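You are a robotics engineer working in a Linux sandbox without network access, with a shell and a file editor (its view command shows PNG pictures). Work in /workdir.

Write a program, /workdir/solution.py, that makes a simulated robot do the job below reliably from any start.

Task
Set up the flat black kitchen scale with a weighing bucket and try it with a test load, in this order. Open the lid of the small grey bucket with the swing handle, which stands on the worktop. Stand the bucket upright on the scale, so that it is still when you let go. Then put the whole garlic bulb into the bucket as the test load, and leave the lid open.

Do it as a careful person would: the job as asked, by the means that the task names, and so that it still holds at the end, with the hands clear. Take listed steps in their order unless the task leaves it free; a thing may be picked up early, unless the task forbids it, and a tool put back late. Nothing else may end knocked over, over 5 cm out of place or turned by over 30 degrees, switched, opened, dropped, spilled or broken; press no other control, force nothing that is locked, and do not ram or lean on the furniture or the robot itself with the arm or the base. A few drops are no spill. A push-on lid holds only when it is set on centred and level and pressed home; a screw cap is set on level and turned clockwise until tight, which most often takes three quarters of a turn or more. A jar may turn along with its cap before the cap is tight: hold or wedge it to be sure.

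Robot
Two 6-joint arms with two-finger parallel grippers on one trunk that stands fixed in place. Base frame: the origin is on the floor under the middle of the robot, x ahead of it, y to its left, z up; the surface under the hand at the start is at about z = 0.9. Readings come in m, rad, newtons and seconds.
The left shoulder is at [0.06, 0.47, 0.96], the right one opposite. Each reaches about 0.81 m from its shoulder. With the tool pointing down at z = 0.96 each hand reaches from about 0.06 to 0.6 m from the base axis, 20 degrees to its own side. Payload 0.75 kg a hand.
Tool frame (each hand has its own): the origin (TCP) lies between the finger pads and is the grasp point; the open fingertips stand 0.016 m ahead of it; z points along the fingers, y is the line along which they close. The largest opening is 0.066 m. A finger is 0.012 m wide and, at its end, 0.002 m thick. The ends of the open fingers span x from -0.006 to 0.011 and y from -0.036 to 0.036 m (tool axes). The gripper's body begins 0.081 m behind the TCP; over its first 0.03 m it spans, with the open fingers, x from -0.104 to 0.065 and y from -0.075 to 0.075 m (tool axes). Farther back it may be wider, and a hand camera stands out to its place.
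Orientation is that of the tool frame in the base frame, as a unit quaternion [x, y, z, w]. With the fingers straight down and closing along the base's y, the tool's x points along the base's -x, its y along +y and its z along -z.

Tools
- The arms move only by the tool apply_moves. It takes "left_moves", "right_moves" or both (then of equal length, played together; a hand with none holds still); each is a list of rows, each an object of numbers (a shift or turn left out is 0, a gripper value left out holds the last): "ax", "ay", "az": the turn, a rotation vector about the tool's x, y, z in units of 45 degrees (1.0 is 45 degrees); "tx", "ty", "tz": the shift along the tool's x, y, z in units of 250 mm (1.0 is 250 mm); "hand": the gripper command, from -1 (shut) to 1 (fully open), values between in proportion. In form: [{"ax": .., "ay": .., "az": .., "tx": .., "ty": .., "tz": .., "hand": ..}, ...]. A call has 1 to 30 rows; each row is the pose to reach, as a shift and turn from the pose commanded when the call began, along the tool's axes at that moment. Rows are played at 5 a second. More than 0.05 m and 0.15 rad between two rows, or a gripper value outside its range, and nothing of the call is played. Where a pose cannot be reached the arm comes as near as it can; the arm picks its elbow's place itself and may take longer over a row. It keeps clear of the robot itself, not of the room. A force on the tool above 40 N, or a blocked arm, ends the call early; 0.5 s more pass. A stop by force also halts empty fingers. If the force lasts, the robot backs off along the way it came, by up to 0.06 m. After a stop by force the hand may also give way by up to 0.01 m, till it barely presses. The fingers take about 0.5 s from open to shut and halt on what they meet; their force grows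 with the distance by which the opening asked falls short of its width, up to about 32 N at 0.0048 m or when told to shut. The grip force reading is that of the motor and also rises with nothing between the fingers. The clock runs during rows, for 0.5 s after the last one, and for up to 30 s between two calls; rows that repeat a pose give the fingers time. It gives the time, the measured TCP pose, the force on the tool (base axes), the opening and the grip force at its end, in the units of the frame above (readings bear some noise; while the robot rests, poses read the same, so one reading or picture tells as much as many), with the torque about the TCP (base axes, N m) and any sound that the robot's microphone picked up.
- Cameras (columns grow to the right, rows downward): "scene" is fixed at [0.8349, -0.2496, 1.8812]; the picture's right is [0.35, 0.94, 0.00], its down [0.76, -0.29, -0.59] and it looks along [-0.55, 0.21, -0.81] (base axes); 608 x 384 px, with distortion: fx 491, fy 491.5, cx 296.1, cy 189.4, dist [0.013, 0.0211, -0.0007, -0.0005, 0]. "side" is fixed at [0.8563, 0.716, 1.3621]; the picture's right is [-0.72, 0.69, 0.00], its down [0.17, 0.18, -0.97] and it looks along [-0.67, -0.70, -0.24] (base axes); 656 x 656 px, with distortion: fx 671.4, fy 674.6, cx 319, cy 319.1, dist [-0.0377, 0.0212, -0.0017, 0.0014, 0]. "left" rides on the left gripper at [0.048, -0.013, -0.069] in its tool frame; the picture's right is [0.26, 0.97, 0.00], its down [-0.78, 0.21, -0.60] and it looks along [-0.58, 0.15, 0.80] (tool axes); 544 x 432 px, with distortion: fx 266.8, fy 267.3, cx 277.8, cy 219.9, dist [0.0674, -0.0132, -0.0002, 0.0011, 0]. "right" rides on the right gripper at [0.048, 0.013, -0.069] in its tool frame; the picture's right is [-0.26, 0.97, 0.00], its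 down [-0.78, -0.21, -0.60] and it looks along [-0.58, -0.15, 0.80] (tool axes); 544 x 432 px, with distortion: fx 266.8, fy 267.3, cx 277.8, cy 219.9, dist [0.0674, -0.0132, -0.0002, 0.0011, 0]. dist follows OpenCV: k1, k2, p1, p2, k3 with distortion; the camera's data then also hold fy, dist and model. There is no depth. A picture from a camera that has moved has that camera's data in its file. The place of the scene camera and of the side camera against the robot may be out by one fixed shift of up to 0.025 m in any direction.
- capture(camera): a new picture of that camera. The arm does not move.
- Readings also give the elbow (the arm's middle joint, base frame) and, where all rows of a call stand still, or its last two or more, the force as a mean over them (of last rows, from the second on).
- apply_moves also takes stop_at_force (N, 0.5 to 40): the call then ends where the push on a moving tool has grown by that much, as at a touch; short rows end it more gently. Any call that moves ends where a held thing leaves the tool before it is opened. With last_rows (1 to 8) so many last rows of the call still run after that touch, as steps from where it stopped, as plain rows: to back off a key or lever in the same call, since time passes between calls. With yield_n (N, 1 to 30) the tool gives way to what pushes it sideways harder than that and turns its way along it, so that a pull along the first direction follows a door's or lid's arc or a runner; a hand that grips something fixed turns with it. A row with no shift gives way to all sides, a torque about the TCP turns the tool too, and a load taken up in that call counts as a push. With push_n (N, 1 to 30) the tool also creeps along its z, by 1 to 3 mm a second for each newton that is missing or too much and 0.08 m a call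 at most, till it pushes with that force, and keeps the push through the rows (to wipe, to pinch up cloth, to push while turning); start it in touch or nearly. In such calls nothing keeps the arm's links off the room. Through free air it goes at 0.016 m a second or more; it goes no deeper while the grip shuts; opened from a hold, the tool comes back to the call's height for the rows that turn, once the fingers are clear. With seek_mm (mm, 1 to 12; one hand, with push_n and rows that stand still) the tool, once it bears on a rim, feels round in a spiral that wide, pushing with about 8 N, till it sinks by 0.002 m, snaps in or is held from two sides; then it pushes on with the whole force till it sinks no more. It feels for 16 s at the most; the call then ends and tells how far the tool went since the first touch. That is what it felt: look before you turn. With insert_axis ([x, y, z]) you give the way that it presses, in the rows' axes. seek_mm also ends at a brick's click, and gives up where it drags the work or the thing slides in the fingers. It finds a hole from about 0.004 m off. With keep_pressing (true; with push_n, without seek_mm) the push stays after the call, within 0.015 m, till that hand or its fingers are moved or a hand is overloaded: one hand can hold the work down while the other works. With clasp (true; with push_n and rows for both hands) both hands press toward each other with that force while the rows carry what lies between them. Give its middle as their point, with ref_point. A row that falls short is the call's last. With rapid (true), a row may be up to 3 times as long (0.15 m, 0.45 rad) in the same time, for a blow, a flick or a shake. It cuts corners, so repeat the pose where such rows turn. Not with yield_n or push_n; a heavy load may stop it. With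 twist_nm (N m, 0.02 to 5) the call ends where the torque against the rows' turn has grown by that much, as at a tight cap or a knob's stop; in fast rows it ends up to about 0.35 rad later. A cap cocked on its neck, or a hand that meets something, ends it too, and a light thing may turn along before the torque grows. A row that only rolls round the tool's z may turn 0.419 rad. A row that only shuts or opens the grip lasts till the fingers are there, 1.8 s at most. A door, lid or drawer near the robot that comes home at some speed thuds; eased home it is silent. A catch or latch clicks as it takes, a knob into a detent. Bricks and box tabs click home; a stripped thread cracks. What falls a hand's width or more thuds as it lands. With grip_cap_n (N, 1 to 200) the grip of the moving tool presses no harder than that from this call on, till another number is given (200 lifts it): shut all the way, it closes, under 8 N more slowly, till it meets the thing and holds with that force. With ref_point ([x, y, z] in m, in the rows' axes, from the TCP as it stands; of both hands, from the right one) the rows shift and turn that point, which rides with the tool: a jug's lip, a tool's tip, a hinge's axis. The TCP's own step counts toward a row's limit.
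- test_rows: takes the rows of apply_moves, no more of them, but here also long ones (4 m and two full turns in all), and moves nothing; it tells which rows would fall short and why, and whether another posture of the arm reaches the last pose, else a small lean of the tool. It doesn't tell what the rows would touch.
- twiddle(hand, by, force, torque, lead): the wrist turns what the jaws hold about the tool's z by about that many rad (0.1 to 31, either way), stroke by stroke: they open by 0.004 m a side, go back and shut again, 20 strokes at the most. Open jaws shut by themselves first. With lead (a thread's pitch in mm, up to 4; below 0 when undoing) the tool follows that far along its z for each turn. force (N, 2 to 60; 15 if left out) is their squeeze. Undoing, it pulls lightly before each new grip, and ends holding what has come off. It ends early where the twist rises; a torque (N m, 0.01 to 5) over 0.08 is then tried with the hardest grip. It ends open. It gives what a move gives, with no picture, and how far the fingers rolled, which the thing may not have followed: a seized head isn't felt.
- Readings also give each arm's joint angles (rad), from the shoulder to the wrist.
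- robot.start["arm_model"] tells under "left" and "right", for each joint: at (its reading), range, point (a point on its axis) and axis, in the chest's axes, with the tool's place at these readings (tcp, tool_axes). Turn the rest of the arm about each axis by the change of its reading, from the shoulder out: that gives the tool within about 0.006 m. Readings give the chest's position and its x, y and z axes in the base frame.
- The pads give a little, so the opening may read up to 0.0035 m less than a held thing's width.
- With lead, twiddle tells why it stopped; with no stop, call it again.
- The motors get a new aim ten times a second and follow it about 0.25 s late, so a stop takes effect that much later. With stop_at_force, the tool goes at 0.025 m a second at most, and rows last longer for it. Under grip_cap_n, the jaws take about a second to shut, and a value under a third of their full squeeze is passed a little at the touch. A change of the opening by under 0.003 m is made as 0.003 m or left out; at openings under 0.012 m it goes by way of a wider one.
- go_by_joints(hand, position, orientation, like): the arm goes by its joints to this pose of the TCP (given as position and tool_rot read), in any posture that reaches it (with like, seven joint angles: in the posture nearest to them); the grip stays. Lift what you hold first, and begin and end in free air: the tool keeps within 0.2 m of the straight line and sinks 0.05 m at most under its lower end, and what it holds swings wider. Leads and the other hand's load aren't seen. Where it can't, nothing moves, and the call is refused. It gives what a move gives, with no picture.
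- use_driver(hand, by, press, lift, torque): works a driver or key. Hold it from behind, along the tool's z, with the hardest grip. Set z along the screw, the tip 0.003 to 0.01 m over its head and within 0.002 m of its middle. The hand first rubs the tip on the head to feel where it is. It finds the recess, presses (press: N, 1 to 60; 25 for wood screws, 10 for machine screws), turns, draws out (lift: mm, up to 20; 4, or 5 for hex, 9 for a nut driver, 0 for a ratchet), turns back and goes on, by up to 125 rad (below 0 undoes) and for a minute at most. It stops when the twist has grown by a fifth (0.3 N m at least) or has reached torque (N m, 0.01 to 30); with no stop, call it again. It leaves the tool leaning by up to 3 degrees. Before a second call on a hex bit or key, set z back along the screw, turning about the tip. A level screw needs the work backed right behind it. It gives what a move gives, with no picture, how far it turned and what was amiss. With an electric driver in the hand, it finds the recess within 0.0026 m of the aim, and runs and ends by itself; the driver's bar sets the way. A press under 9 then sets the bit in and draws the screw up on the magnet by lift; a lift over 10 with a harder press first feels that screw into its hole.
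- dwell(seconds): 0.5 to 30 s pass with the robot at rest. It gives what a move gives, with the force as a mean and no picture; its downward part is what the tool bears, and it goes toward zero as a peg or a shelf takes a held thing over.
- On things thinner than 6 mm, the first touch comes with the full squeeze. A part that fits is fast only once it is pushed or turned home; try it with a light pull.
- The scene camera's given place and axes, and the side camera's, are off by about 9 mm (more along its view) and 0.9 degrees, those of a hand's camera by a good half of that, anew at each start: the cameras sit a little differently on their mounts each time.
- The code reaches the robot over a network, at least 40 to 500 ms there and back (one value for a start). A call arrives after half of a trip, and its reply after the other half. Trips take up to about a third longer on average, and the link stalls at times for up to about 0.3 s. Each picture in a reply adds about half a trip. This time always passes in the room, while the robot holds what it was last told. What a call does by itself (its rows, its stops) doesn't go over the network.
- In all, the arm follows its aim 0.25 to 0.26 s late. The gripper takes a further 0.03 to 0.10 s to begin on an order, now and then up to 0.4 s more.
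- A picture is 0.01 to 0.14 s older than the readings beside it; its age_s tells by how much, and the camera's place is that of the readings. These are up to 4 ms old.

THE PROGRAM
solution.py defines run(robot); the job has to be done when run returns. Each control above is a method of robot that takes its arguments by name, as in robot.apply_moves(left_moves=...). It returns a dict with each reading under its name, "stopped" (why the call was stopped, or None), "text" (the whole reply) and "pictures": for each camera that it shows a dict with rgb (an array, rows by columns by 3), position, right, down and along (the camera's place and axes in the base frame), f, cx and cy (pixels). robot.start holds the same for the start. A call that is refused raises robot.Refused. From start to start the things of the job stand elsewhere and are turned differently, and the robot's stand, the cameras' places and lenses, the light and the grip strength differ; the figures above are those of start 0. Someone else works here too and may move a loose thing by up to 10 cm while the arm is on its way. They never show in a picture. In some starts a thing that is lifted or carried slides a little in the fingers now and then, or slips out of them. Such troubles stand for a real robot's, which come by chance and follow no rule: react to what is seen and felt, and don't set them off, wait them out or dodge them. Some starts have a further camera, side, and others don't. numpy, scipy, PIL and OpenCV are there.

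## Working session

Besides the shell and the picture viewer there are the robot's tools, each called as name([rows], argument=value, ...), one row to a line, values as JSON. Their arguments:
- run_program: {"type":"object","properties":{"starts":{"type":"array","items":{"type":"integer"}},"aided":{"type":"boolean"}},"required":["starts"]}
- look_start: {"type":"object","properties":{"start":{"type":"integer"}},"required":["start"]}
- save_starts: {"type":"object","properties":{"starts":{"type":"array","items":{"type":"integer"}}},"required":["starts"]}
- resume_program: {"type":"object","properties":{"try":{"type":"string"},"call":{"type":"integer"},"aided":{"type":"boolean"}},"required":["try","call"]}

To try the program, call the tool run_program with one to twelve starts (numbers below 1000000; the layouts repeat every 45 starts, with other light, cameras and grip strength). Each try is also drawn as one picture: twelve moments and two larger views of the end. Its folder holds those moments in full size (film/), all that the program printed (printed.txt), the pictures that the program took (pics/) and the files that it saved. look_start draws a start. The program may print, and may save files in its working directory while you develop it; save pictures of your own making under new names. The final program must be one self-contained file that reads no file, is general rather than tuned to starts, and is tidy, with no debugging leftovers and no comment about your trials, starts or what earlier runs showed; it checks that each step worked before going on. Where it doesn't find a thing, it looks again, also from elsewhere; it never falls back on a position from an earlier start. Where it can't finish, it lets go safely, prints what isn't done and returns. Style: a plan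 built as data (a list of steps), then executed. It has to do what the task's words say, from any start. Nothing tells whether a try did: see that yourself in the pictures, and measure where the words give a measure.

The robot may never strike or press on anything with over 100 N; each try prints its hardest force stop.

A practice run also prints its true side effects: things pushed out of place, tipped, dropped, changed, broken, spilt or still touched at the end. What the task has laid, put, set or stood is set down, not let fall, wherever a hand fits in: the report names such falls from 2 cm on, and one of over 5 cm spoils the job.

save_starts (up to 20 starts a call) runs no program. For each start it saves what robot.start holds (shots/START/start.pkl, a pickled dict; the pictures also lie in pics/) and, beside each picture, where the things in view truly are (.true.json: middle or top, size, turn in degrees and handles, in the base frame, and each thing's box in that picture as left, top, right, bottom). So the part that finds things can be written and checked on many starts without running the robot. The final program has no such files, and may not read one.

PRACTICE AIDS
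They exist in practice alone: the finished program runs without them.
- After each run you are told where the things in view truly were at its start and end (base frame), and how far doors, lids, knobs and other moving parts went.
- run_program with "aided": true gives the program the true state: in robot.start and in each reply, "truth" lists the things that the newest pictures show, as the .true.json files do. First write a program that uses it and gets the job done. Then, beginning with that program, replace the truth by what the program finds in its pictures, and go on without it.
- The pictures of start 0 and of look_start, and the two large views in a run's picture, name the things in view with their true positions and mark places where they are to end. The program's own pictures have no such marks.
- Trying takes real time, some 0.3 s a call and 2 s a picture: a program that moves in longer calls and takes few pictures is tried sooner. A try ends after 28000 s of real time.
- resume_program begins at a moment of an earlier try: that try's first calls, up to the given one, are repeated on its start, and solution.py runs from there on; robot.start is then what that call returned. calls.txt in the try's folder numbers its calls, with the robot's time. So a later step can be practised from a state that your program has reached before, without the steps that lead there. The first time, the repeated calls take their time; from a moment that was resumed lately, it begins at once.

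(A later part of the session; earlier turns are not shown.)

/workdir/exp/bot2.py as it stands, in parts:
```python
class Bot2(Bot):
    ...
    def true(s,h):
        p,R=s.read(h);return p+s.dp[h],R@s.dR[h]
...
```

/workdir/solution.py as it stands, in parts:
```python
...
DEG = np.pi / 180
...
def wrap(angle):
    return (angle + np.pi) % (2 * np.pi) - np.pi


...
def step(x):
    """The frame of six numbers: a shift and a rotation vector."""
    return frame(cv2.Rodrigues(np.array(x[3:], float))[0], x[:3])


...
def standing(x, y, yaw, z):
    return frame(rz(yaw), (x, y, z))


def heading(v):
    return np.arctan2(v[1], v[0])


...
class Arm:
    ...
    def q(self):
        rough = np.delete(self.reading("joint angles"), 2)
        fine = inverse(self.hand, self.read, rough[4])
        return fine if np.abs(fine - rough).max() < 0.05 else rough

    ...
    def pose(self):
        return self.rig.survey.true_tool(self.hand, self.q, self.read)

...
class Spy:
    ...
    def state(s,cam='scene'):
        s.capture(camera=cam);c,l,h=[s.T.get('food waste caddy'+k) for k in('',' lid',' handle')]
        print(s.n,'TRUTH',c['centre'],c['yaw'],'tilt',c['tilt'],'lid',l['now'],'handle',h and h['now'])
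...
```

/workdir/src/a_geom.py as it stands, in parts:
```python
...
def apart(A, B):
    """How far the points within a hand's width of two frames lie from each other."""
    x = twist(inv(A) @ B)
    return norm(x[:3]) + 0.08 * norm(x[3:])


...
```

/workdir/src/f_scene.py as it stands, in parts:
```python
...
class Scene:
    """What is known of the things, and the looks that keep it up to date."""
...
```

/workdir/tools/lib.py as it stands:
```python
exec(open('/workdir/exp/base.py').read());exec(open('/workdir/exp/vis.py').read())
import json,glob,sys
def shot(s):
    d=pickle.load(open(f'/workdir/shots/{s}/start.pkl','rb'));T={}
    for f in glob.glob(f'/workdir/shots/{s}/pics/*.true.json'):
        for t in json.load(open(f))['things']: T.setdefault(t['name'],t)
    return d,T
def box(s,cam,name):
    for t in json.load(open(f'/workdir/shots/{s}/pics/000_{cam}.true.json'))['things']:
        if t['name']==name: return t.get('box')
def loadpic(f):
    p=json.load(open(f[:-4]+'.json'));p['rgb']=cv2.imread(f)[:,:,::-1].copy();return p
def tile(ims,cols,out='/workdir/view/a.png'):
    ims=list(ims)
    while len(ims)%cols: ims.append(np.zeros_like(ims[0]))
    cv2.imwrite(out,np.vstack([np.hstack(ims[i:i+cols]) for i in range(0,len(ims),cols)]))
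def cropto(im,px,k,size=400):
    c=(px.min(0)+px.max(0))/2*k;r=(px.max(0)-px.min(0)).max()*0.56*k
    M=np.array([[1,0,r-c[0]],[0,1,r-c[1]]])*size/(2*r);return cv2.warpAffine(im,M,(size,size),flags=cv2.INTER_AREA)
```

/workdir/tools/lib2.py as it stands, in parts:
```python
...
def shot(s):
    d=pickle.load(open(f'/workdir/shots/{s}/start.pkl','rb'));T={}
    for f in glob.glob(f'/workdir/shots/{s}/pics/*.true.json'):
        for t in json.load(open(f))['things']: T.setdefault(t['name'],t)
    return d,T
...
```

```bash
cd /workdir; cat src/b_vision.py; cat tools/t_plan.py tools/lib2.py tools/sub.py mk.sh
```

```text
# ---------------------------------------------------------------- fitting outlines to pictures

BINS = 12


class View:
    """A picture with its lens, ready for fitting outlines: by brightness, or by red against blue."""

    def __init__(self, picture, warmth=False):
        self.rgb = np.ascontiguousarray(picture["rgb"])
        self.focal = np.array([picture["f"], picture.get("fy", picture["f"])])
        self.centre = np.array([picture["cx"], picture["cy"]])
        self.dist = np.array(picture.get("dist", np.zeros(5)), float)
        self.tone = np.log(self.rgb.astype(np.float32).mean(2) + 25)
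        if warmth:
            red, _, blue = np.log(cv2.GaussianBlur(self.rgb.astype(np.float32), (0, 0), 1) + 10).transpose(2, 0, 1)
            self.tone = red - blue
        self.soft = cv2.GaussianBlur(self.tone, (0, 0), 0.7)
        self.free = np.ones(self.tone.shape, np.uint8)
        self.maps = {}

    def pixels(self, P):
        xy = np.clip(P[..., :2] / np.maximum(P[..., 2:], 0.005), -1.6, 1.6)
        x, y = xy[..., 0], xy[..., 1]
        r = x * x + y * y
        k1, k2, p1, p2, k3 = self.dist
        g = 1 + r * (k1 + r * (k2 + r * k3))
        bent = [x * g + 2 * p1 * x * y + p2 * (r + 2 * x * x), y * g + p1 * (r + 2 * y * y) + 2 * p2 * x * y]
        return np.stack(bent, -1) * self.focal + self.centre

    def cell(self, px):
        rows, cols = self.tone.shape
        i = np.round(px).astype(int)
        return np.clip(i[..., 1], 0, rows - 1), np.clip(i[..., 0], 0, cols - 1)

    def usable(self, px, border=3):
        last = np.array(self.tone.shape[::-1]) - 1
        return ((px > border) & (px < last - border)).all(-1) & (self.free[self.cell(px)] > 0)

    def cover(self, P):
        """Leaves out what the convex body with the corners P (camera frame) hides."""
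        hull = cv2.convexHull((P[:, :2] / np.maximum(P[:, 2:], 0.004)).astype(np.float32))[:, 0]
        rim = np.vstack([np.linspace(a, b, 30) for a, b in zip(hull, np.roll(hull, -1, 0))])
        rim = np.round(self.pixels(np.c_[rim, np.ones(len(rim))])).astype(np.int32)
        cv2.fillPoly(self.free, [rim], 0)
        cv2.polylines(self.free, [rim], True, 0, 8)

    def cover_ball(self, centre, radius):
        if centre[2] > radius and norm(centre[:2]) < 1.6 * centre[2]:
            u, v = np.round(self.pixels(centre)).astype(int).tolist()
            cv2.circle(self.free, (u, v), int(self.focal[0] * radius * norm(centre) / centre[2] ** 2) + 2, 0, -1)

    def edges_across(self, px, normal, reach, sign, faint):
        """Places and strengths of the edges that each normal crosses within reach pixels."""
        d = np.arange(-reach - 1, reach + 1.01, 0.5)
        line = px[:, None] + d[None, :, None] * normal[:, None]
        beside = np.array([-1.5, 0, 1.5])[None, None, :, None] * (normal[:, ::-1] * [-1, 1])[:, None, None]
        at = (line[:, :, None] + beside).reshape(len(px), -1, 2).astype(np.float32)
        tone = cv2.remap(self.soft, at[..., 0], at[..., 1], cv2.INTER_LINEAR, borderMode=cv2.BORDER_REPLICATE)
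        tone = tone.reshape(len(px), len(d), 3).mean(2)
        rise = (tone[:, 2:] - tone[:, :-2]) * self.usable(line[:, 1:-1], 1)
        rise = np.where(sign[:, None] == 0, np.abs(rise), np.maximum(rise * sign[:, None], 0))
        before, here, after = rise[:, :-2], rise[:, 1:-1], rise[:, 2:]
        peak = (here >= before) & (here > after)
        place = d[2:-2] + 0.25 * peak * (before - after) / np.minimum(before - 2 * here + after, -1e-9)
        return place, peak * here ** 2 / (here ** 2 + faint ** 2)

    def edge_maps(self, spread):
        """For each direction, how much an edge that runs that way stands out within spread pixels."""
        if spread not in self.maps:
            tone = cv2.GaussianBlur(self.tone, (0, 0), 1.1)
            gx, gy = cv2.Sobel(tone, -1, 1, 0) / 8, cv2.Sobel(tone, -1, 0, 1) / 8
            power, way = gx * gx + gy * gy, np.arctan2(gy, gx)
            power = power / (power + 0.016 ** 2) * self.free
            disc = cv2.getStructuringElement(cv2.MORPH_ELLIPSE, (2 * spread + 1,) * 2)
            maps = [cv2.dilate(power * np.cos(way - np.pi * i / BINS) ** 12, disc) for i in range(BINS)]
            maps = np.array([cv2.GaussianBlur(m, (0, 0), 0.5 * spread + 0.3) for m in maps])
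            self.maps[spread] = maps - 0.6 * maps.mean(0)
        return self.maps[spread]

    def plain(self):
        """How even and grey each place is, from 0 to 1."""
        if "plain" not in self.maps:
            colour = np.log(cv2.GaussianBlur(self.rgb, (0, 0), 1.5).astype(np.float32) + 15)
            colour -= colour.mean(2, keepdims=True)
            colour -= np.median(colour.reshape(-1, 3)[::7], axis=0)
            tone = cv2.GaussianBlur(self.tone, (0, 0), 1.3)
            rough = cv2.blur(np.hypot(cv2.Sobel(tone, -1, 1, 0), cv2.Sobel(tone, -1, 0, 1)) / 8, (3, 3))
            self.maps["plain"] = np.exp(-(rough / 0.03) ** 2 - (norm(colour, axis=2) / 0.2) ** 2)
        return self.maps["plain"]


class Shape:
    """A thing as convex parts. sign: 1 for a part darker than what is around it, 0 for either way.
    shortest: shorter edges of the part are left out. faces: points on its plain grey faces."""

    def __init__(self, parts, sign=0, shortest=0.0, faces=None):
        self.parts, self.faces = parts, faces
        self.corners = np.vstack(parts)
        self.sign = np.broadcast_to(sign, len(parts))
        self.shortest = np.broadcast_to(shortest, len(parts))
        planes = [ConvexHull(part).equations for part in parts]
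        self.planes = [p[np.unique(np.round(p, 3), axis=0, return_index=True)[1]] for p in planes]

    def points(self, marks, ahead=0.0):
        """Marks are rows of: first corner, second corner, share of the way between them, part."""
        a, b = self.corners[marks[:, 0].astype(int)], self.corners[marks[:, 1].astype(int)]
        return a + (b - a) * (marks[:, 2:3] + ahead)

    def hides(self, part, eye, P, inset=0.0007):
        planes = self.planes[part]
        rate = (P - eye) @ planes[:, :3].T
        t = -(planes[:, :3] @ eye + planes[:, 3] + inset) / np.where(np.abs(rate) < 1e-9, 1e-9, rate)
        return np.where(rate < 0, t, 0).max(1) < np.minimum(np.where(rate >= 0, t, 1).min(1), 1)

    def outline(self, view, T, gap=5):
        """Marks along the parts' outlines that no other part hides; T is the thing in the camera frame."""
        marks, first = [np.zeros((0, 4))], 0
        for k, part in enumerate(self.parts):
            P = carry(T, part)
            if P[:, 2].min() > 0.008:
                xy = (P[:, :2] / P[:, 2:]).astype(np.float32)
                hull = cv2.convexHull(xy, returnPoints=False)[:, 0]
                hull = np.r_[hull, hull[0]]
                run = np.r_[0, np.cumsum(norm(np.diff(xy[hull], axis=0), axis=1))] * view.focal[0]
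                at = np.arange(gap / 2, min(run[-1], 4000), gap)
                j = np.searchsorted(run, at) - 1
                a, b, share = hull[j], hull[j + 1], (at - run[j]) / (run[j + 1] - run[j])
                share = share * P[a, 2] / (share * P[a, 2] + (1 - share) * P[b, 2])
                long = norm(part[a] - part[b], axis=1) >= self.shortest[k]
                marks.append(np.c_[a + first, b + first, share, np.full(len(j), k)][long])
            first += len(part)
        marks, eye = np.vstack(marks), inv(T)[:3, 3]
        for k in range(len(self.parts)):
            marks = marks[~self.hides(k, eye, self.points(marks)) | (marks[:, 3] == k)]
        return marks


class Fit:
    """Draws a shape's outline onto a picture's edges, from the guess T and held by the belief
    (mean, covariance). quality: the share of the outline that lies on edges; count: its marks in view;
    weight: what the picture alone says about the pose, and seen: the pose that it alone gives."""

    def __init__(self, view, shape, T, belief, blurs=(6, 4, 3, 2, 1.3, 1), faint=0.03, marks=None):
        self.T, self.quality, self.count, self.score = T, 0.0, 0, 0.0
        hold = inv(belief[1])
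        for blur in blurs:
            used = shape.outline(view, T) if marks is None else marks
            used = used[view.usable(view.pixels(carry(T, shape.points(used))))]
            if len(used) < 10:
                return
            P = shape.points(used)
            px = view.pixels(carry(T, P))
            along = view.pixels(carry(T, shape.points(used, 0.01))) - px
            normal = along[:, ::-1] * [1, -1] / (norm(along, axis=1, keepdims=True) + 1e-12)
            sign = shape.sign[used[:, 3].astype(int)]
            place, strength = view.edges_across(px, normal, np.ceil(2.5 * blur + 1), sign, faint)
            moved = np.array([view.pixels(carry(T @ step(e * 1e-5), P)) for e in np.eye(6)])
            J = ((moved - px) * normal).sum(2).T / 1e-5
            x, off = np.zeros(6), twist(inv(belief[0]) @ T)
            for _ in range(6):
                pull = strength * np.exp(-0.5 * ((place - (J @ x)[:, None]) / blur) ** 2)
                total = pull.sum(1)
                miss = (pull * place).sum(1) / (total + 1e-9) - J @ x
                w = total / (total + 0.3) / (4 * blur * blur)
                weight, drift = J.T @ (J * w[:, None]), J.T @ (w * miss)
                change = np.linalg.solve(weight + hold, drift - hold @ (x + off))
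                x, drift = x + change, drift - weight @ change
            T = T @ step(x)
        self.T, self.quality, self.count, self.weight = T, pull.max(1).mean(), len(used), weight
        self.seen = T @ step(np.linalg.solve(weight + np.diag([1e3] * 3 + [30] * 3), drift))
        self.strain = (x + off) @ hold @ (x + off)
        self.score = self.quality * self.count / (self.count + 30) - 0.002 * self.strain


def rate(view, shape, anchor, poses, spread, n=90):
    """How well the outline that the shape has at anchor lies on edges at each of many like poses."""
    marks = shape.outline(view, anchor, gap=2)
    if len(marks) < 10:
        return np.zeros(len(poses))
    marks = marks[np.linspace(0, len(marks) - 1, n).astype(int)]
    P = np.vstack([shape.points(marks), shape.points(marks, 0.02)])
    if shape.faces is not None:
        eye = inv(anchor)[:3, 3]
        hidden = np.any([shape.hides(k, eye, shape.faces, 0.002) for k in range(len(shape.parts))], 0)
        P = np.vstack([P, shape.faces[~hidden]])
    px = view.pixels(carry(poses, P))
    rim, along, faces = px[:, :n], px[:, n:2 * n] - px[:, :n], px[:, 2 * n:]
    way = np.round((np.arctan2(along[..., 1], along[..., 0]) / np.pi + 0.5) * BINS).astype(int) % BINS
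    ok = view.usable(rim)
    score = (view.edge_maps(spread)[(way, *view.cell(rim))] * ok).sum(1) / (0.7 * ok.sum(1) + 0.3 * n)
    ok = view.usable(faces)
    return score * ((view.plain()[view.cell(faces)] * ok).sum(1) + 1) / (ok.sum(1) + 2)


def best_few(poses, scores, keep, distance, turn):
    best = []
    for T in poses[np.argsort(-scores)[:2000]]:
        if len(best) < keep and all(norm(T[:3, 3] - B[:3, 3]) > distance or norm(T[:3, 0] - B[:3, 0]) > turn
                                    for B in best):
            best.append(T)
    return best


def search(view, shape, belief):
    """The best fit among poses drawn from a belief, shaken to free it from neighbouring edges."""
    (mean, cov), rng = belief, np.random.default_rng(0)
    draws = rng.normal(size=(2500, 6)) @ np.linalg.cholesky(cov).T * 1.2
    poses = mean @ frame(Rotation.from_rotvec(draws[:, 3:]).as_matrix(), draws[:, :3])
    guesses = [mean] + best_few(poses, rate(view, shape, mean, poses, 4), 5, 0.008, 0.1)
    best = max((Fit(view, shape, T, belief) for T in guesses), key=lambda fit: fit.score)
    for _ in range(16 if best.count else 0):
        shaken = best.T @ step(np.linalg.cholesky(inv(best.weight / 70 + inv(cov))) @ rng.normal(size=6))
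        best = max(best, Fit(view, shape, shaken, belief, (2.5, 1.7, 1.2, 1)), key=lambda fit: fit.score)
    return best


def grid(area, gap):
    """Places (x, y) that fill an area, given by its lowest and highest corner."""
    return np.stack(np.meshgrid(*[np.arange(a + gap / 2, b, gap) for a, b in zip(*area)]), -1).reshape(-1, 2)


def sweep(view, eye, shape, area, z, keep=10):
    """Poses in the camera frame at which a thing might stand within an area, at height z."""
    into, poses, scores = inv(eye), [np.zeros((0, 4, 4))], [np.zeros(0)]
    tile = np.min(np.r_[0.2, np.subtract(area[1], area[0])])
    for centre in grid(area, tile):
        middle = carry(into, [*centre, z])
        if middle[2] < 0.1 or np.abs(middle[:2]).max() > middle[2] + tile:
            continue
        gap = max(0.008, 5 * norm(middle) / view.focal[0])
        spread = int(np.clip(round(0.55 * gap * view.focal[0] / norm(middle)), 3, 6))
        for yaw in np.arange(0, 360, 15) * DEG:
            poses.append(into @ standing(*grid((centre - tile / 2, centre + tile / 2), gap).T, yaw, z))
            scores.append(rate(view, shape, into @ standing(*centre, yaw, z), poses[-1], spread))
    return best_few(np.vstack(poses), np.concatenate(scores), keep, 0.025, 0.5)


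def warm_spots(view, eye, places, radius):
    """For each place, how clearly a ball of that radius is a little warmer in colour than its surroundings."""
    P = carry(inv(eye), places)
    across = np.cross(P, [0, 1, 0])
    sides = np.stack([across, np.cross(P, across)], 1)
    sides /= norm(sides, axis=2, keepdims=True)
    round_ = np.exp(2j * np.pi * np.arange(16) / 16)

    def warmth(*sizes):
        offsets = np.concatenate([size * radius * round_ for size in sizes])
        px = view.pixels(P[:, None] + np.c_[offsets.real, offsets.imag] @ sides)
        ok = view.usable(px) & (P[:, 2:] > 0.03)
        values = np.sort(np.where(ok, view.soft[view.cell(px)], 9), axis=1)
        return ok.mean(1), [values[np.arange(len(P)), (share * ok.sum(1)).astype(int)] for share in (0.2, 0.5, 0.8)]

    (shown, inner), (around, outer) = warmth(0.3, 0.7), warmth(1.3, 1.7)
    contrast, mottle = inner[1] - outer[1], inner[2] - inner[0] + outer[2] - outer[0]
    clear = (inner[0] - outer[2]) / (mottle + 0.05)
    return np.where((shown > 0.8) & (around > 0.5) & (contrast < 0.25), clear, -1)


def spread_of(*sigmas):
    return np.diag(np.square(sigmas))


# ---------------------------------------------------------------- the fingers in their camera

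FINGER = np.array([[-0.0207, 0.0053, -0.04], [-0.0013, 0, 0.0155], [0.0085, 0, 0.0155],
                   [0.0085, 0.002, 0.0155], [0.0203, 0.0243, -0.04]])
FINGER_ROOT = np.array([[-0.021, 0.004, -0.045], [0.025, 0.004, -0.045], [0.023, 0.012, -0.03],
                        [0.025, 0.03, -0.045], [-0.026, 0.007, -0.06], [-0.021, 0.03, -0.06]])
FINGER_MARKS = np.array([[5 * k + i, 5 * k + i + 1, share, k] for k in (0, 1)
                         for i, shares in ((0, np.linspace(0, 0.95, 24)), (1, np.linspace(0.2, 0.8, 8)),
                                           (3, np.linspace(0.03, 0.7, 24))) for share in shares])


def both_fingers(corners, width):
    one = corners + [0, width / 2, 0]
    return [one, one * [1, -1, 1]]


def find_mount(view, hand, width):
    """Where the hand's camera sits in the tool frame, from the fingers' edges in its picture."""
    s = SENSE[hand]
    along, right = unit([-0.578, -s * 0.155, 0.801]), unit([-s * 0.259, 0.966, 0])
    right = unit(right - along * (along @ right))
    drawn = frame(np.column_stack([right, np.cross(along, right), along]), [0.047, s * 0.0132, -0.0695])
    fingers = Shape([carry(inv(drawn), f) for f in both_fingers(FINGER, width)], sign=[1, -1])
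    loose = spread_of(0.004, 0.004, 0.008, 0.007, 0.007, 0.007)
    fits = [Fit(view, fingers, shift(0, 0, z), (shift(0, 0, z), loose), (20, 14, 10, 7, 5, 3, 2, 1.3, 1),
                0.12, FINGER_MARKS) for z in (0, -0.008, 0.008)]
    return drawn @ inv(max(fits, key=lambda fit: fit.quality).T)

exec(open('tools/lib2.py').read())
import io,contextlib
LOG=[]
class Fake:
    def __init__(s): s.start={'pictures':{'scene':0}}
def put(R,h,q,w):
    T=forward(h,q);R.update({h+'_position':T[:3,3],h+'_tool_rot':Rotation.from_matrix(T[:3,:3]).as_quat(),h+'_joint angles':np.insert(q,2,0),h+'_width':w})
def init(s,robot):
    s.readings={};s.survey=Survey();s.fixed=['scene']
    for h in HANDS:
        put(s.readings,h,np.array([0,-.335,1.587,0,1.9,0]),.066);k=SENSE[h];a,r=unit([-.578,-k*.155,.801]),unit([-k*.259,.966,0]);r=unit(r-a*(a@r));s.survey.mount[h]=frame(np.column_stack([r,np.cross(a,r),a]),[.047,k*.0132,-.0695])
    s.arms={h:Arm(s,h) for h in HANDS}
Rig.__init__=init;Rig.shoot=lambda s,c:None
def play(s,path,pace=.04,rest=0,grip=None,**o):
    if path[-1][4]*s.goal[4]<0: LOG.append('~')
    s.goal=path[-1];put(s.rig.readings,s.hand,s.goal,s.width if grip is None else grip)
Arm.play=play
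Arm.grip=lambda s,w,**o:put(s.rig.readings,s.hand,s.goal,w if w or not o else .054 if o['grip_cap_n']<100 else .012)
def watch(s,t,shot,states=None):
    if states and STEP[0] in('swing_handle','pry_lid','raise_lid'): t.state=states[-1]
    return True
Scene.watch=watch;Job.hold_seen=lambda s,a,h:h;Scene.watch_garlic=lambda s,*a:True
STEP=[0];ap=Job.approach
NAMES={id(SWINGS):'A',id(PRIES):'B',id(LIFTS):'C',id(LID_PINCHES):'D',id(HANDLE_PINCHES[BACK]):'E',id(HANDLE_PINCHES[FRONT]):'Ef'}
def approach(s,m,w):
    if w: LOG.append('%s%s%s(%.2f/%.2f #%d)'%(NAMES[id(m)],w.arm.hand[0],'+-'[int(w.q[0,4]<0)],w.merit,w.spare,w.index))
    return ap(s,m,w)
Job.approach=approach
def go(W,S,g):
    job=Job(Fake());sc=job.scene;sc.site=S[:2,3];sc.expect(sc.scale,S);sc.expect(sc.bucket,W);sc.garlic=g;job.calibrated=True;tries=Counter();del LOG[:]
    while True:
        st=next((x for x in PLAN if not x.done(job)),None)
        if st is None: return True
        if tries[st.what]==3: return False
        tries[st.what]+=1;STEP[0]=st.do.__name__;job.states=[job.bucket.state]
        try:
            if STEP[0]=='load_garlic':
                a=job.way_to_grasp(job.bucket.pose);b=a and job.way_to_drop(job.bucket.pose,a.arm)
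                if b: LOG.append('F(%.2f) G(%.2f z%.3f)'%(a.merit,b.merit,DROPS.paths[b.index,2,2,3]))
            st.do(job)
            if STEP[0] in('drag_bucket','carry_bucket'): P=job.bucket.pose;LOG.append('->%.2f,%.2f,%d'%(*(P[:2,3]-sc.site),heading(P[:3,1])/DEG))
        except Trouble as t: LOG.append('!'+str(t))
rng=np.random.default_rng(int(sys.argv[3]) if len(sys.argv)>3 else 0)
for s in range(int(sys.argv[1]),int(sys.argv[2])):
    d,T=shot(s%35);c=T['food waste caddy'];W=standing(*c['centre'][:2],(c['yaw']+180)*DEG,.9);S=standing(*T['kitchen scale pan']['top'][:2],0,.9);g=np.r_[T['garlic bulb']['centre'][:2],.92]
    if s>=35:
        while True:
            X=standing(*(W[:2,3]+rng.uniform(-.07,.07,2)),rng.uniform(0,7),.9);o=X[:2,3]-S[:2,3]
            if -.16<o[0]<.13 and -.33<o[1]<-.165: break
        W=X;g[:2]+=rng.uniform(-.05,.05,2);g[1]=max(g[1],S[1,3]+.12)
    t=time.time();ok=go(W,S,g);print(s,'OK' if ok else 'FAIL','tab%d'%(heading(W[:3,1])/DEG),*LOG,'%ds'%(time.time()-t),flush=True)
import json,glob,sys,pickle,time,os
for _f in sorted(glob.glob('/workdir/src/[a-h]_*.py')): exec(compile(open(_f).read(),_f,'exec'))
np.set_printoptions(precision=4,suppress=True,linewidth=170)
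def shot(s):
    d=pickle.load(open(f'/workdir/shots/{s}/start.pkl','rb'));T={}
    for f in glob.glob(f'/workdir/shots/{s}/pics/*.true.json'):
        for t in json.load(open(f))['things']: T.setdefault(t['name'],t)
    return d,T
def loadpic(f):
    p=json.load(open(f[:-4]+'.json'));p['rgb']=cv2.imread(f)[:,:,::-1].copy();return p
def tile(ims,cols,out='/workdir/view/a.png'):
    ims=list(ims)
    while len(ims)%cols: ims.append(np.zeros_like(ims[0]))
    cv2.imwrite(out,np.vstack([np.hstack(ims[i:i+cols]) for i in range(0,len(ims),cols)]))
def draw(view,T,sh,k=1,im=None,col=(0,255,0),gap=3):
    if im is None: im=cv2.resize(view.rgb[:,:,::-1],None,fx=k,fy=k,interpolation=cv2.INTER_CUBIC)
    px=view.pixels(carry(T,sh.points(sh.outline(view,T,gap=gap))));px=px[view.usable(px)]
    for p in px: cv2.circle(im,tuple(np.round((p+0.5)*k-0.5).astype(int)),1 if k>1 else 0,col,-1)
    return im,px
def cropto(im,px,k,size=400):
    c=(px.min(0)+px.max(0))/2*k;r=(px.max(0)-px.min(0)).max()*0.6*k
    M=np.array([[1,0,r-c[0]],[0,1,r-c[1]]])*size/(2*r);return cv2.warpAffine(im,M,(size,size),flags=cv2.INTER_AREA)
def sub(p,*pairs):
    s=open(p).read()
    for a,b in pairs:
        assert a in s,a
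        s=s.replace(a,b)
    open(p,'w').write(s)
#!/bin/bash
cd /workdir; cat src/[a-e]_*.py exp/dev.py "$@" > solution.py; python3 -m py_compile solution.py
```

```bash
cd /workdir; cat exp/dev.py; ls exp; cat tools/lay.py; python3 tools/lay.py; python3 - <<'E'
import json,glob
f=glob.glob('/workdir/shots/6/pics/*scene.true.json')[0]
for t in json.load(open(f))['things']: print(t)
E
```

```text
import pickle,os,sys
np.set_printoptions(precision=4,suppress=True,linewidth=170)
class Spy:
    def __init__(s,robot):
        s.r=robot;s.start=robot.start;s.Refused=robot.Refused;s.n=0;s.T={};s.take(robot.start)
    def take(s,r):
        for t in r.get('truth',[]): s.T[t['name']]=t
    def __getattr__(s,name):
        def f(**kw):
            r=getattr(s.r,name)(**kw);s.n+=1;s.take(r)
            if r.get('stopped'): print(s.n,'STOP',r['stopped'])
            if r.get('sound'): print(s.n,'SOUND',r['sound'])
            return r
        return f
    def W(s):
        c=s.T['food waste caddy'];return standing(c['centre'][0],c['centre'][1],(c['yaw']+180)*DEG,c['foot_top_z'][0])
    def state(s,cam='scene'):
        s.capture(camera=cam);c,l,h=[s.T.get('food waste caddy'+k) for k in('',' lid',' handle')]
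        print(s.n,'TRUTH',c['centre'],c['yaw'],'tilt',c['tilt'],'lid',l['now'],'handle',h and h['now'])
def checkpoint(rig,name,**extra):
    spy=rig.robot;rig.robot=None;pickle.dump((spy.n,spy.T,rig.survey.__dict__,{h:{k:v for k,v in a.__dict__.items() if k!='rig'} for h,a in rig.arms.items()},{k:v for k,v in rig.readings.items() if k!='pictures'},extra) if 0 else None,open(os.devnull,'wb'));rig.robot=spy
    sv=dict(rig.survey.__dict__);sv['sights']=[(s.__dict__,*r) for s,*r in sv['sights']]
    pickle.dump((spy.n,spy.T,sv,{h:{k:v for k,v in a.__dict__.items() if k!='rig'} for h,a in rig.arms.items()},{k:v for k,v in rig.readings.items() if k!='pictures'},extra),open(name+'.pkl','wb'));print('CHECKPOINT',name,'call',spy.n)
def restore(spy,path):
    rig=Rig.__new__(Rig);spy.n,spy.T,sv,arms,rig.readings,extra=pickle.load(open(path,'rb'));rig.robot=spy;rig.survey=Survey();sv['sights']=[(Shot(**s),*r) for s,*r in sv['sights']];rig.survey.__dict__=sv;rig.arms={}
    for h in HANDS: a=rig.arms[h]=Arm.__new__(Arm);a.__dict__=dict(arms[h],rig=rig)
    return rig,extra
def room(rig,hand,W=None,lid=False):
    other=rig.arms['left' if hand=='right' else 'right']
    L=[Box((-1,-2,0),(2,2,.93)),Box((.8,-2,0),(2,2,2)),Box((-.1,-.07,0),(.07,.07,2)),Balls(other.balls())]
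    if W is not None: L+=[Box((-.085,-.072,0),(.085,.078,.172),W),Box((-.094,-.105,.115),(.094,0,.137),W)]
    if lid: L+=[Box((-.085,-.125,.15),(.085,-.06,.30),W)]
    return L
def see(rig,hand,key,shape):
    s=rig.shoot(hand);bel=rig.survey.belief(s,key);fit=search(s.view,shape,bel);tip=[0,.07,.16]
    print(rig.robot.n,'see',hand,'q%.2f n%d strain %.0f e %.1f'%(fit.quality,fit.count,fit.strain,1000*norm(carry(fit.T,tip)-carry(bel[0],tip))))
    if fit.quality>.4: rig.survey.note(s,key,fit)
def views(rig,hand,key,shape,n=3,lid=False):
    arm=rig.arms[hand];rng=np.random.default_rng(0);done=[]
    for k in range(n):
        W=rig.survey.place(key);obs=room(rig,hand,W,lid);C=[]
        for i in range(2500):
            R=tool(rng.uniform(-np.pi,np.pi),rng.uniform(0,90*DEG),rng.uniform(-np.pi,np.pi));M=rig.survey.mount[hand];ray=unit([0,-.33,1])*.3
            if not -.95<(R@M[:3,:3]@unit(ray))[2]<-.45: continue
            q=arm.joints(frame(R,carry(W,[0,0,.11])-R@carry(M,ray)))
            if slack(q)>.15 and arm.gap(q,obs)>.04: C.append((.25*np.abs(q-arm.goal).max()-min([2]+[norm(q-d) for d in done]),i,q))
        q=min(C)[2];arm.swing(q,obs,rest=1);done.append(q);see(rig,hand,key,shape)
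def at_tip(p,R,y=0): return frame(R,p-R@[.0036,y,.0155])
def show(rig,W,*hs):
    for h in hs:
        a=rig.arms[h];print('   ',h,'tcp in caddy',(inv(W)@a.pose)[:3,3],'F',a.reading('wrist_force'),'w',a.width,'g',a.reading('grasp_force'))
def best_q(arm,Ts):
    C=[(slack(arm.joints(T,b)),i,b) for i,T in enumerate(Ts) for b in(1,-1)];s,i,b=max(C,key=lambda c:min(c[0],.4)-.05*np.abs(arm.joints(Ts[c[1]],c[2])-arm.goal).max());print('best',i,b,'slack %.2f'%s,arm.joints(Ts[i],b));return Ts[i],arm.joints(Ts[i],b)
base.py
bot2.py
dev.py
e1.py
e2.py
e3.py
e4.py
e5.py
mot.py
vis.py
x1.py
x2.py
x3.py
x4.py
x5.py
x6.py
x7.py
x8.py
x9.py
exec(open('/workdir/tools/lib.py').read())
for s in range(35):
    d,T=shot(s);c=T['food waste caddy'];p=T['kitchen scale pan']['top'];g=T.get('garlic bulb',{}).get('centre',[0,0,0]);C=np.array(c['centre'][:2])
    dl=np.linalg.norm(C-SH('left')[:2]);dr=np.linalg.norm(C-SH('right')[:2])
    print('%2d caddy %.2f %5.2f tab %4d dL %.2f dR %.2f | scale %.2f %5.2f dL %.2f dR %.2f | garlic %.2f %.2f dL %.2f'%(s,*C,(c['yaw']-90+180)%360-180,dl,dr,*p[:2],np.linalg.norm(p[:2]-SH('left')[:2]),np.linalg.norm(p[:2]-SH('right')[:2]),*g[:2],np.linalg.norm(g[:2]-SH('left')[:2])))
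 0 caddy 0.40 -0.14 tab   95 dL 0.70 dR 0.48 | scale 0.51  0.06 dL 0.61 dR 0.69 | garlic 0.35 0.23 dL 0.37
 1 caddy 0.51 -0.07 tab   90 dL 0.70 dR 0.60 | scale 0.66  0.20 dL 0.66 dR 0.90 | garlic 0.69 0.43 dL 0.64
 2 caddy 0.54 -0.19 tab -108 dL 0.81 dR 0.56 | scale 0.51  0.06 dL 0.61 dR 0.69 | garlic 0.40 0.19 dL 0.44
 3 caddy 0.44 -0.17 tab -119 dL 0.74 dR 0.49 | scale 0.56  0.10 dL 0.62 dR 0.76 | garlic 0.62 0.33 dL 0.58
 4 caddy 0.60 -0.18 tab   84 dL 0.85 dR 0.61 | scale 0.51  0.06 dL 0.61 dR 0.69 | garlic 0.32 0.27 dL 0.32
 5 caddy 0.60 -0.19 tab   76 dL 0.85 dR 0.61 | scale 0.56  0.01 dL 0.68 dR 0.69 | garlic 0.49 0.29 dL 0.47
 6 caddy 0.39 -0.06 tab  -89 dL 0.62 dR 0.52 | scale 0.51  0.15 dL 0.55 dR 0.77 | garlic 0.53 0.40 dL 0.47
 7 caddy 0.37 -0.05 tab  -86 dL 0.60 dR 0.52 | scale 0.51  0.26 dL 0.50 dR 0.85 | garlic 0.56 0.49 dL 0.50
 8 caddy 0.36 -0.07 tab -129 dL 0.62 dR 0.50 | scale 0.51  0.15 dL 0.55 dR 0.77 | garlic 0.38 0.30 dL 0.36
 9 caddy 0.44 -0.02 tab   67 dL 0.62 dR 0.59 | scale 0.56  0.20 dL 0.57 dR 0.84 | garlic 0.36 0.30 dL 0.35
10 caddy 0.47 -0.05 tab -168 dL 0.67 dR 0.59 | scale 0.51  0.15 dL 0.55 dR 0.77 | garlic 0.46 0.33 dL 0.42
11 caddy 0.47  0.01 tab   67 dL 0.61 dR 0.63 | scale 0.51  0.20 dL 0.52 dR 0.81 | garlic 0.43 0.39 dL 0.38
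12 caddy 0.43 -0.12 tab  168 dL 0.70 dR 0.51 | scale 0.56  0.20 dL 0.57 dR 0.84 | garlic 0.38 0.37 dL 0.33
13 caddy 0.39 -0.09 tab -154 dL 0.65 dR 0.51 | scale 0.51  0.15 dL 0.55 dR 0.77 | garlic 0.56 0.34 dL 0.52
14 caddy 0.48 -0.04 tab  108 dL 0.66 dR 0.61 | scale 0.56  0.20 dL 0.57 dR 0.84 | garlic 0.54 0.36 dL 0.49
15 caddy 0.51 -0.11 tab  104 dL 0.73 dR 0.57 | scale 0.61  0.15 dL 0.64 dR 0.83 | garlic 0.43 0.26 dL 0.42
16 caddy 0.61 -0.10 tab  -39 dL 0.79 dR 0.66 | scale 0.56  0.10 dL 0.62 dR 0.76 | garlic 0.43 0.31 dL 0.41
17 caddy 0.44 -0.07 tab  -74 dL 0.66 dR 0.56 | scale 0.56  0.20 dL 0.57 dR 0.84 | garlic 0.54 0.40 dL 0.49
18 caddy 0.48 -0.14 tab  107 dL 0.75 dR 0.53 | scale 0.61  0.06 dL 0.69 dR 0.76 | garlic 0.60 0.27 dL 0.57
19 caddy 0.53 -0.05 tab  -70 dL 0.70 dR 0.63 | scale 0.51  0.15 dL 0.55 dR 0.77 | garlic 0.46 0.42 dL 0.40
20 caddy 0.42 -0.21 tab -174 dL 0.77 dR 0.44 | scale 0.51  0.10 dL 0.58 dR 0.73 | garlic 0.31 0.22 dL 0.36
21 caddy 0.51 -0.20 tab  -83 dL 0.81 dR 0.53 | scale 0.56  0.01 dL 0.68 dR 0.69 | garlic 0.39 0.25 dL 0.40
22 caddy 0.54 -0.17 tab    7 dL 0.80 dR 0.56 | scale 0.51  0.06 dL 0.61 dR 0.69 | garlic 0.42 0.28 dL 0.41
23 caddy 0.46 -0.10 tab  -71 dL 0.70 dR 0.54 | scale 0.56  0.10 dL 0.62 dR 0.76 | garlic 0.51 0.27 dL 0.49
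24 caddy 0.42 -0.10 tab -141 dL 0.67 dR 0.52 | scale 0.56  0.20 dL 0.57 dR 0.84 | garlic 0.55 0.34 dL 0.50
25 caddy 0.52  0.01 tab -105 dL 0.65 dR 0.67 | scale 0.51  0.20 dL 0.52 dR 0.81 | garlic 0.38 0.35 dL 0.34
26 caddy 0.51 -0.17 tab  149 dL 0.78 dR 0.54 | scale 0.66  0.10 dL 0.70 dR 0.83 | garlic 0.55 0.28 dL 0.52
27 caddy 0.44 -0.07 tab -165 dL 0.66 dR 0.55 | scale 0.51  0.15 dL 0.55 dR 0.77 | garlic 0.56 0.35 dL 0.52
28 caddy 0.45 -0.07 tab  173 dL 0.66 dR 0.56 | scale 0.51  0.15 dL 0.55 dR 0.77 | garlic 0.47 0.35 dL 0.43
29 caddy 0.63 -0.26 tab  -85 dL 0.93 dR 0.61 | scale 0.51 -0.04 dL 0.69 dR 0.62 | garlic 0.48 0.19 dL 0.51
30 caddy 0.57 -0.26 tab  148 dL 0.89 dR 0.55 | scale 0.51 -0.04 dL 0.69 dR 0.62 | garlic 0.42 0.15 dL 0.48
31 caddy 0.55 -0.17 tab  -97 dL 0.80 dR 0.58 | scale 0.66  0.10 dL 0.70 dR 0.83 | garlic 0.45 0.26 dL 0.44
32 caddy 0.38 -0.12 tab  127 dL 0.67 dR 0.48 | scale 0.51  0.15 dL 0.55 dR 0.77 | garlic 0.33 0.28 dL 0.33
33 caddy 0.48 -0.01 tab  160 dL 0.64 dR 0.63 | scale 0.56  0.20 dL 0.57 dR 0.84 | garlic 0.41 0.35 dL 0.37
34 caddy 0.61 -0.22 tab  -95 dL 0.89 dR 0.61 | scale 0.51 -0.04 dL 0.69 dR 0.62 | garlic 0.42 0.12 dL 0.50
{'name': 'food waste caddy lid', 'centre': [0.385, -0.059, 1.065], 'handles': [[0.386, -0.134, 1.063]], 'moves': 'turns', 'axis': [-1.0, -0.02, 0.0], 'pivot': [0.384, 0.012, 1.059], 'now': -0.0, 'shut_open': [0.0, 108.0], 'box': [296, 245, 395, 323]}
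{'name': 'food waste caddy', 'centre': [0.385, -0.058, 0.979], 'size': [0.166, 0.14, 0.158], 'yaw': 1.0, 'tilt': 0, 'foot_top_z': [0.9, 1.058], 'box': [297, 277, 392, 349]}
{'name': 'kitchen scale pan', 'top': [0.512, 0.155, 0.918], 'size': [0.146, 0.14], 'yaw': -90.0}
{'name': 'garlic bulb', 'centre': [0.525, 0.395, 0.926], 'size': [0.056, 0.056, 0.051], 'yaw': 40.0, 'tilt': 0, 'foot_top_z': [0.9, 0.951], 'box': [339, 148, 361, 168]}
{'name': 'dish brush', 'centre': [0.378, -0.5, 0.92], 'size': [0.25, 0.05, 0.039], 'yaw': -90.0, 'tilt': 0, 'foot_top_z': [0.9, 0.939], 'handles': [[0.377, -0.435, 0.913]]}
{'name': 'green bean', 'centre': [0.536, -0.407, 0.908], 'size': [0.093, 0.013, 0.008], 'yaw': 88.0, 'tilt': 1, 'foot_top_z': [0.903, 0.913]}
{'name': 'green bean', 'centre': [0.561, -0.423, 0.924], 'size': [0.097, 0.017, 0.007], 'yaw': -152.0, 'tilt': 93, 'foot_top_z': [0.903, 0.944]}
{'name': 'green bean', 'centre': [0.556, -0.382, 0.929], 'size': [0.104, 0.014, 0.008], 'yaw': 22.0, 'tilt': 8, 'foot_top_z': [0.918, 0.939]}
{'name': 'green bean', 'centre': [0.547, -0.413, 0.908], 'size': [0.11, 0.012, 0.007], 'yaw': -92.0, 'tilt': 8, 'foot_top_z': [0.903, 0.913]}
{'name': 'green bean', 'centre': [0.573, -0.451, 0.92], 'size': [0.108, 0.013, 0.008], 'yaw': 18.0, 'tilt': 81, 'foot_top_z': [0.905, 0.935]}
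{'name': 'green bean', 'centre': [0.573, -0.443, 0.921], 'size': [0.107, 0.012, 0.008], 'yaw': 16.0, 'tilt': 81, 'foot_top_z': [0.905, 0.936]}
{'name': 'green bean', 'centre': [0.579, -0.399, 0.933], 'size': [0.113, 0.016, 0.008], 'yaw': 24.0, 'tilt': 70, 'foot_top_z': [0.921, 0.945]}
{'name': 'green bean', 'centre': [0.58, -0.432, 0.93], 'size': [0.122, 0.016, 0.008], 'yaw': -139.0, 'tilt': 167, 'foot_top_z': [0.917, 0.943]}
{'name': 'green bean', 'centre': [0.565, -0.407, 0.915], 'size': [0.117, 0.012, 0.008], 'yaw': 126.0, 'tilt': 2, 'foot_top_z': [0.909, 0.921]}
{'name': 'green bean', 'centre': [0.581, -0.433, 0.922], 'size': [0.114, 0.017, 0.007], 'yaw': 12.0, 'tilt': 10, 'foot_top_z': [0.911, 0.932]}
{'name': 'green bean', 'centre': [0.56, -0.404, 0.908], 'size': [0.107, 0.013, 0.008], 'yaw': 97.0, 'tilt': 1, 'foot_top_z': [0.903, 0.913]}
```

View /workdir/start0/pics/000_scene.png

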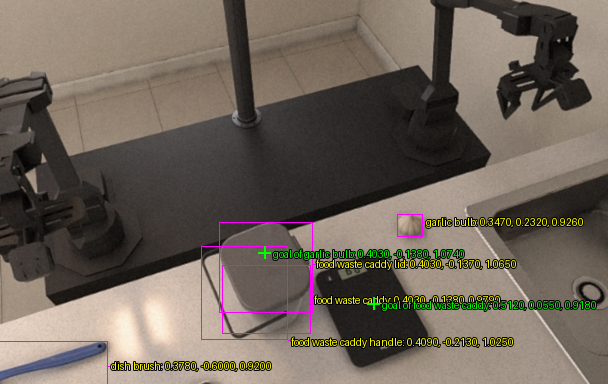

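```bash
cd /workdir; cp exp/dev.py exp/dev_old.py; cat > exp/dev.py <<'E'

import pickle,os,sys,time,traceback
np.set_printoptions(precision=3,suppress=True,linewidth=170)
RESUME=None;TRACE=False;STOP_AFTER=None;HOOK=None
class Spy:
    def __init__(s,robot):
        s.r=robot;s.start=robot.start;s.Refused=robot.Refused;s.n=0;s.pics=0;s.T={};s.clock=0;s.take(robot.start)
    def take(s,r):
        for t in r.get('truth',[]): s.T[t['name']]=t
        s.clock=r.get('clock',s.clock)
    def __getattr__(s,name):
        def f(**kw):
            r=getattr(s.r,name)(**kw);s.n+=1;s.take(r);s.pics+=name=='capture'
            if r.get('stopped'): print('   #%d STOP'%s.n,r['stopped'])
            if r.get('sound'): print('   #%d SOUND'%s.n,r['sound'])
            if TRACE and name=='apply_moves':
                h='left' if 'left_moves' in kw else 'right'
                print('   #%d %s rows %d'%(s.n,h[0],len(kw[h+'_moves'])),np.array(r[h+'_position']),'F',np.round(r[h+'_wrist_force']),'w %.4f g %.0f'%(r[h+'_width'],r[h+'_grasp_force']))
            return r
        return f
    def W(s):
        c=s.T['food waste caddy'];return standing(c['centre'][0],c['centre'][1],(c['yaw']+180)*DEG,c['foot_top_z'][0])
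    def truth(s):
        if 'food waste caddy' not in s.T: return ''
        c,l,h=[s.T.get('food waste caddy'+k) for k in('',' lid',' handle')]
        return 'TRUE %.3f %.3f %.3f tab %d tilt %s lid %s handle %s'%(*c['centre'][:2],c['foot_top_z'][0],wrap((c['yaw']-90)*DEG)/DEG,c['tilt'],l and l['now'],h and h['now'])
class Pick(pickle.Pickler):
    def persistent_id(s,o):
        if isinstance(o,type) and globals().get(o.__name__) is o: return o.__name__
        if isinstance(o,Spy): return 'SPY'
        if isinstance(o,np.ndarray) and o.ndim==3 and o.dtype==np.uint8: return 'NOPIC'
class Unpick(pickle.Unpickler):
    def persistent_load(s,k): return None if k=='NOPIC' else globals()[k]
def said(job):
    b=job.bucket
    if b.pose is None: return ''
    return 'est %.3f %.3f %.3f tab %d lid %d handle %d'%(*b.pose[:3,3],heading(b.pose[:3,1])/DEG,b.state[0]/DEG,b.state[1]/DEG)
def logged(step):
    def do(job):
        Pick(open('ck%03d.pkl'%SPY.n,'wb')).dump((SPY.n,SPY.T,job));t=time.process_time();print('   #%d'%SPY.n,'clock %.0f'%SPY.clock)
        try: step.do(job)
        finally: print('   #%d'%SPY.n,said(job),'|',SPY.truth(),'cpu %.0f pics %d'%(time.process_time()-t,SPY.pics))
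        if step.do.__name__==STOP_AFTER: raise SystemExit
    return step._replace(do=do)
PLAN[:]=[logged(s) for s in PLAN]
_watch=Scene.watch;_search=search;FITS=[]
def search(*a,**k):
    f=_search(*a,**k);FITS.append(f);return f
def watch(s,thing,shot,states=None):
    del FITS[:];before=thing.pose,thing.key;ok=_watch(s,thing,shot,states)
    print('   #%d watch %s %s'%(SPY.n,thing.name,shot.camera),'OK' if ok else 'NO',' '.join('%.2f/%d/%.0f'%(f.quality,f.count,getattr(f,'strain',0)) for f in FITS),'moved %.1f%s'%(1000*apart(before[0],thing.pose),' NEW' if before[1]!=thing.key else ''));return ok
Scene.watch=watch
_approach=Job.approach
def approach(s,m,w,*a,**k):
    if w: print('   way %s%s merit %.2f spare %.2f #%d'%(w.arm.hand,'+-'[int(w.q[0,4]<0)],w.merit,w.spare,w.index))
    return _approach(s,m,w,*a,**k)
Job.approach=approach
_run=run;_Job=Job
def run(robot):
    global SPY,Job
    SPY=Spy(robot)
    if RESUME:
        SPY.n,SPY.T,job=Unpick(open(RESUME,'rb')).load();Job.__init__=lambda s,r:s.__dict__.update(job.__dict__)
    try: HOOK(Job(SPY)) if HOOK else _run(SPY)
    except SystemExit: pass
    print('END calls %d pics %d clock %.0f cpu %.0f'%(SPY.n,SPY.pics,SPY.clock,time.process_time()))
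E
cat > mk.sh <<'E'
#!/bin/bash
# usage: mk.sh [python lines appended]   (FINAL=1 for no dev wrapper)
cd /workdir
if [ -n "$FINAL" ]; then cat src/[a-h]_*.py > solution.py; else (cat src/[a-h]_*.py exp/dev.py; for l in "$@"; do if [ -f "$l" ]; then cat "$l"; else echo "$l"; fi; done) > solution.py; fi
python3 -m py_compile solution.py
E
./mk.sh; wc -l solution.py
```

```text
1611 solution.py
```

run_program(starts=[6], aided=true)

```text
start 6: the program ran to its end; ended at 276 s after 128 calls; force stops 0; side effects: none; picture: runs/019_start6/film.png
truly, at the start (base frame, m): food waste caddy lid middle [0.385, -0.059, 1.065], turned to -0.0 degrees (shut 0.0, open 108.0); food waste caddy middle [0.385, -0.058, 0.979], turned 1.0 degrees; kitchen scale pan top [0.512, 0.155, 0.918], turned -90.0 degrees; garlic bulb middle [0.525, 0.395, 0.926], turned 40.0 degrees; dish brush middle [0.378, -0.5, 0.92], turned -90.0 degrees; green bean middle [0.536, -0.407, 0.908], turned 88.0 degrees; green bean middle [0.561, -0.423, 0.924], turned -152.0 degrees; green bean middle [0.556, -0.382, 0.929], turned 22.0 degrees; green bean middle [0.547, -0.413, 0.908], turned -92.0 degrees; green bean middle [0.573, -0.451, 0.92], turned 18.0 degrees; green bean middle [0.573, -0.443, 0.921], turned 16.0 degrees; green bean middle [0.579, -0.399, 0.933], turned 24.0 degrees; green bean middle [0.58, -0.432, 0.93], turned -139.0 degrees; green bean middle [0.565, -0.407, 0.915], turned 126.0 degrees; green bean middle [0.581, -0.433, 0.922], turned 12.0 degrees; green bean middle [0.56, -0.404, 0.908], turned 97.0 degrees
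truly, at the end (base frame, m): food waste caddy lid middle [0.516, 0.25, 1.144], turned to 108.0 degrees (shut 0.0, open 108.0); food waste caddy middle [0.515, 0.152, 0.997], turned -1.0 degrees; kitchen scale pan top [0.512, 0.155, 0.918], turned -90.0 degrees; garlic bulb middle [0.516, 0.155, 0.948], turned 24.0 degrees; dish brush middle [0.378, -0.5, 0.92], turned -90.0 degrees; green bean middle [0.536, -0.407, 0.908], turned 88.0 degrees; green bean middle [0.561, -0.423, 0.924], turned -152.0 degrees; green bean middle [0.556, -0.382, 0.929], turned 22.0 degrees; green bean middle [0.547, -0.413, 0.908], turned -92.0 degrees; green bean middle [0.573, -0.451, 0.92], turned 18.0 degrees; green bean middle [0.573, -0.443, 0.921], turned 16.0 degrees; green bean middle [0.579, -0.399, 0.933], turned 24.0 degrees; green bean middle [0.58, -0.432, 0.93], turned -139.0 degrees; green bean middle [0.565, -0.407, 0.915], turned 126.0 degrees; green bean middle [0.581, -0.433, 0.922], turned 12.0 degrees; green bean middle [0.56, -0.404, 0.908], turned 97.0 degrees
truly, parts that move: food waste caddy lid turns from 0 (shut) to 108 (open) degrees: -0 at the start, -0 to 108 on the way, 108 at the end; food waste caddy handle turns from -94 (shut) to 94 (open) degrees: -94 at the start, -94 to 94 on the way, 94 at the end; kitchen scale tare button slides from 0 (shut) to 2 (open) mm: -0 at the start, -0 to -0 on the way, -0 at the end; top kitchen unit drawer slides from 0 (shut) to 643 (open) mm: 0 at the start, 0 to 0 on the way, 0 at the end; tap lever turns from 0 (shut) to 40 (open) degrees: 0 at the start, 0 to 0 on the way, 0 at the end; kettle switch turns from 0 (shut) to 14 (open) degrees: 0 at the start, 0 to 0 on the way, 0 at the end; kettle lid turns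 from 0 (shut) to 82 (open) degrees: -0 at the start, -0 to -0 on the way, -0 at the end
23 watch bucket left OK 0.76/320/1 0.76/321/0 moved 0.5
   #23 watch bucket left OK 0.66/278/1 0.66/278/0 moved 0.7
   #27 watch scale left OK 0.96/137/0 0.96/137/0 moved 0.2
   #28 watch bucket scene OK 0.67/139/1 0.67/140/1 moved 0.4
   #28 watch scale scene OK 0.95/50/1 0.97/50/0 moved 0.6
   #29 watch bucket side OK 0.81/185/1 0.81/187/0 moved 0.8
   #29 watch scale side OK 0.79/98/1 0.79/99/1 moved 0.4
   #29 est 0.382 -0.058 0.900 tab -89 lid 0 handle 94 | TRUE 0.385 -0.058 0.900 tab -89 tilt 0 lid -0.0 handle -94.0 cpu 45 pics 19
swing the handle under the tab
   #29 clock 79
   way right+ merit 0.17 spare 0.35 #100
   #32 watch bucket right OK 0.60/250/1 0.61/250/0 moved 1.1
   #42 watch bucket right OK 0.43/270/3 0.61/274/3 0.61/274/1 moved 24.0
   #42 est 0.398 -0.056 0.900 tab -95 lid 0 handle -94 | TRUE 0.401 -0.057 0.900 tab -95 tilt 0 lid -0.0 handle 94.0 cpu 2 pics 21
spring the lid's catch
   #42 clock 111
   way right+ merit 0.33 spare 0.35 #8
   #45 watch bucket right OK 0.68/184/0 0.67/185/0 moved 0.5
   #61 watch bucket right OK 0.66/219/1 0.69/224/1 0.69/225/0 moved 6.4
   #61 est 0.401 -0.052 0.900 tab -95 lid 2 handle -94 | TRUE 0.403 -0.053 0.900 tab -95 tilt 0 lid 2.6 handle 94.0 cpu 2 pics 23
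open the lid
   #61 clock 139
   way right+ merit 0.32 spare 0.35 #11
   #64 watch bucket right OK 0.74/293/1 0.74/293/1 moved 0.9
   #73 watch bucket right OK 0.50/314/0 0.49/331/1 0.64/421/2 0.64/421/2 moved 2.3
   #73 est 0.399 -0.053 0.901 tab -95 lid 108 handle -94 | TRUE 0.403 -0.053 0.900 tab -95 tilt 0 lid 108.0 handle 94.0 cpu 3 pics 25
stand the bucket on the scale
   #73 clock 168
   #80 watch scale left OK 0.97/113/0 0.97/113/0 moved 0.7
   way left+ merit 0.22 spare 0.35 #4
   #83 watch bucket left OK 0.78/282/2 0.78/282/1 moved 1.5
   #105 watch bucket right OK 0.65/211/0 0.65/209/0 0.75/291/0 0.75/291/0 moved 7.0
   #105 est 0.509 0.153 0.918 tab -90 lid 108 handle -94 | TRUE 0.515 0.152 0.918 tab -91 tilt 0 lid 108.0 handle 94.0 cpu 6 pics 34
put the garlic into the bucket
   #105 clock 223
   #124 est 0.509 0.153 0.918 tab -90 lid 108 handle -94 | TRUE 0.515 0.152 0.918 tab -91 tilt 0 lid 108.0 handle 94.0 cpu 0 pics 36
check the result and clear the hands
   #124 clock 264
   #126 watch bucket left OK 0.51/277/1 0.54/278/12 0.62/406/1 0.62/407/0 moved 2.3
   #128 est 0.511 0.153 0.918 tab -90 lid 108 handle -94 | TRUE 0.515 0.152 0.918 tab -91 tilt 0 lid 108.0 handle 94.0 cpu 2 pics 37
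END calls 128 pics 37 clock 276 cpu 62
```

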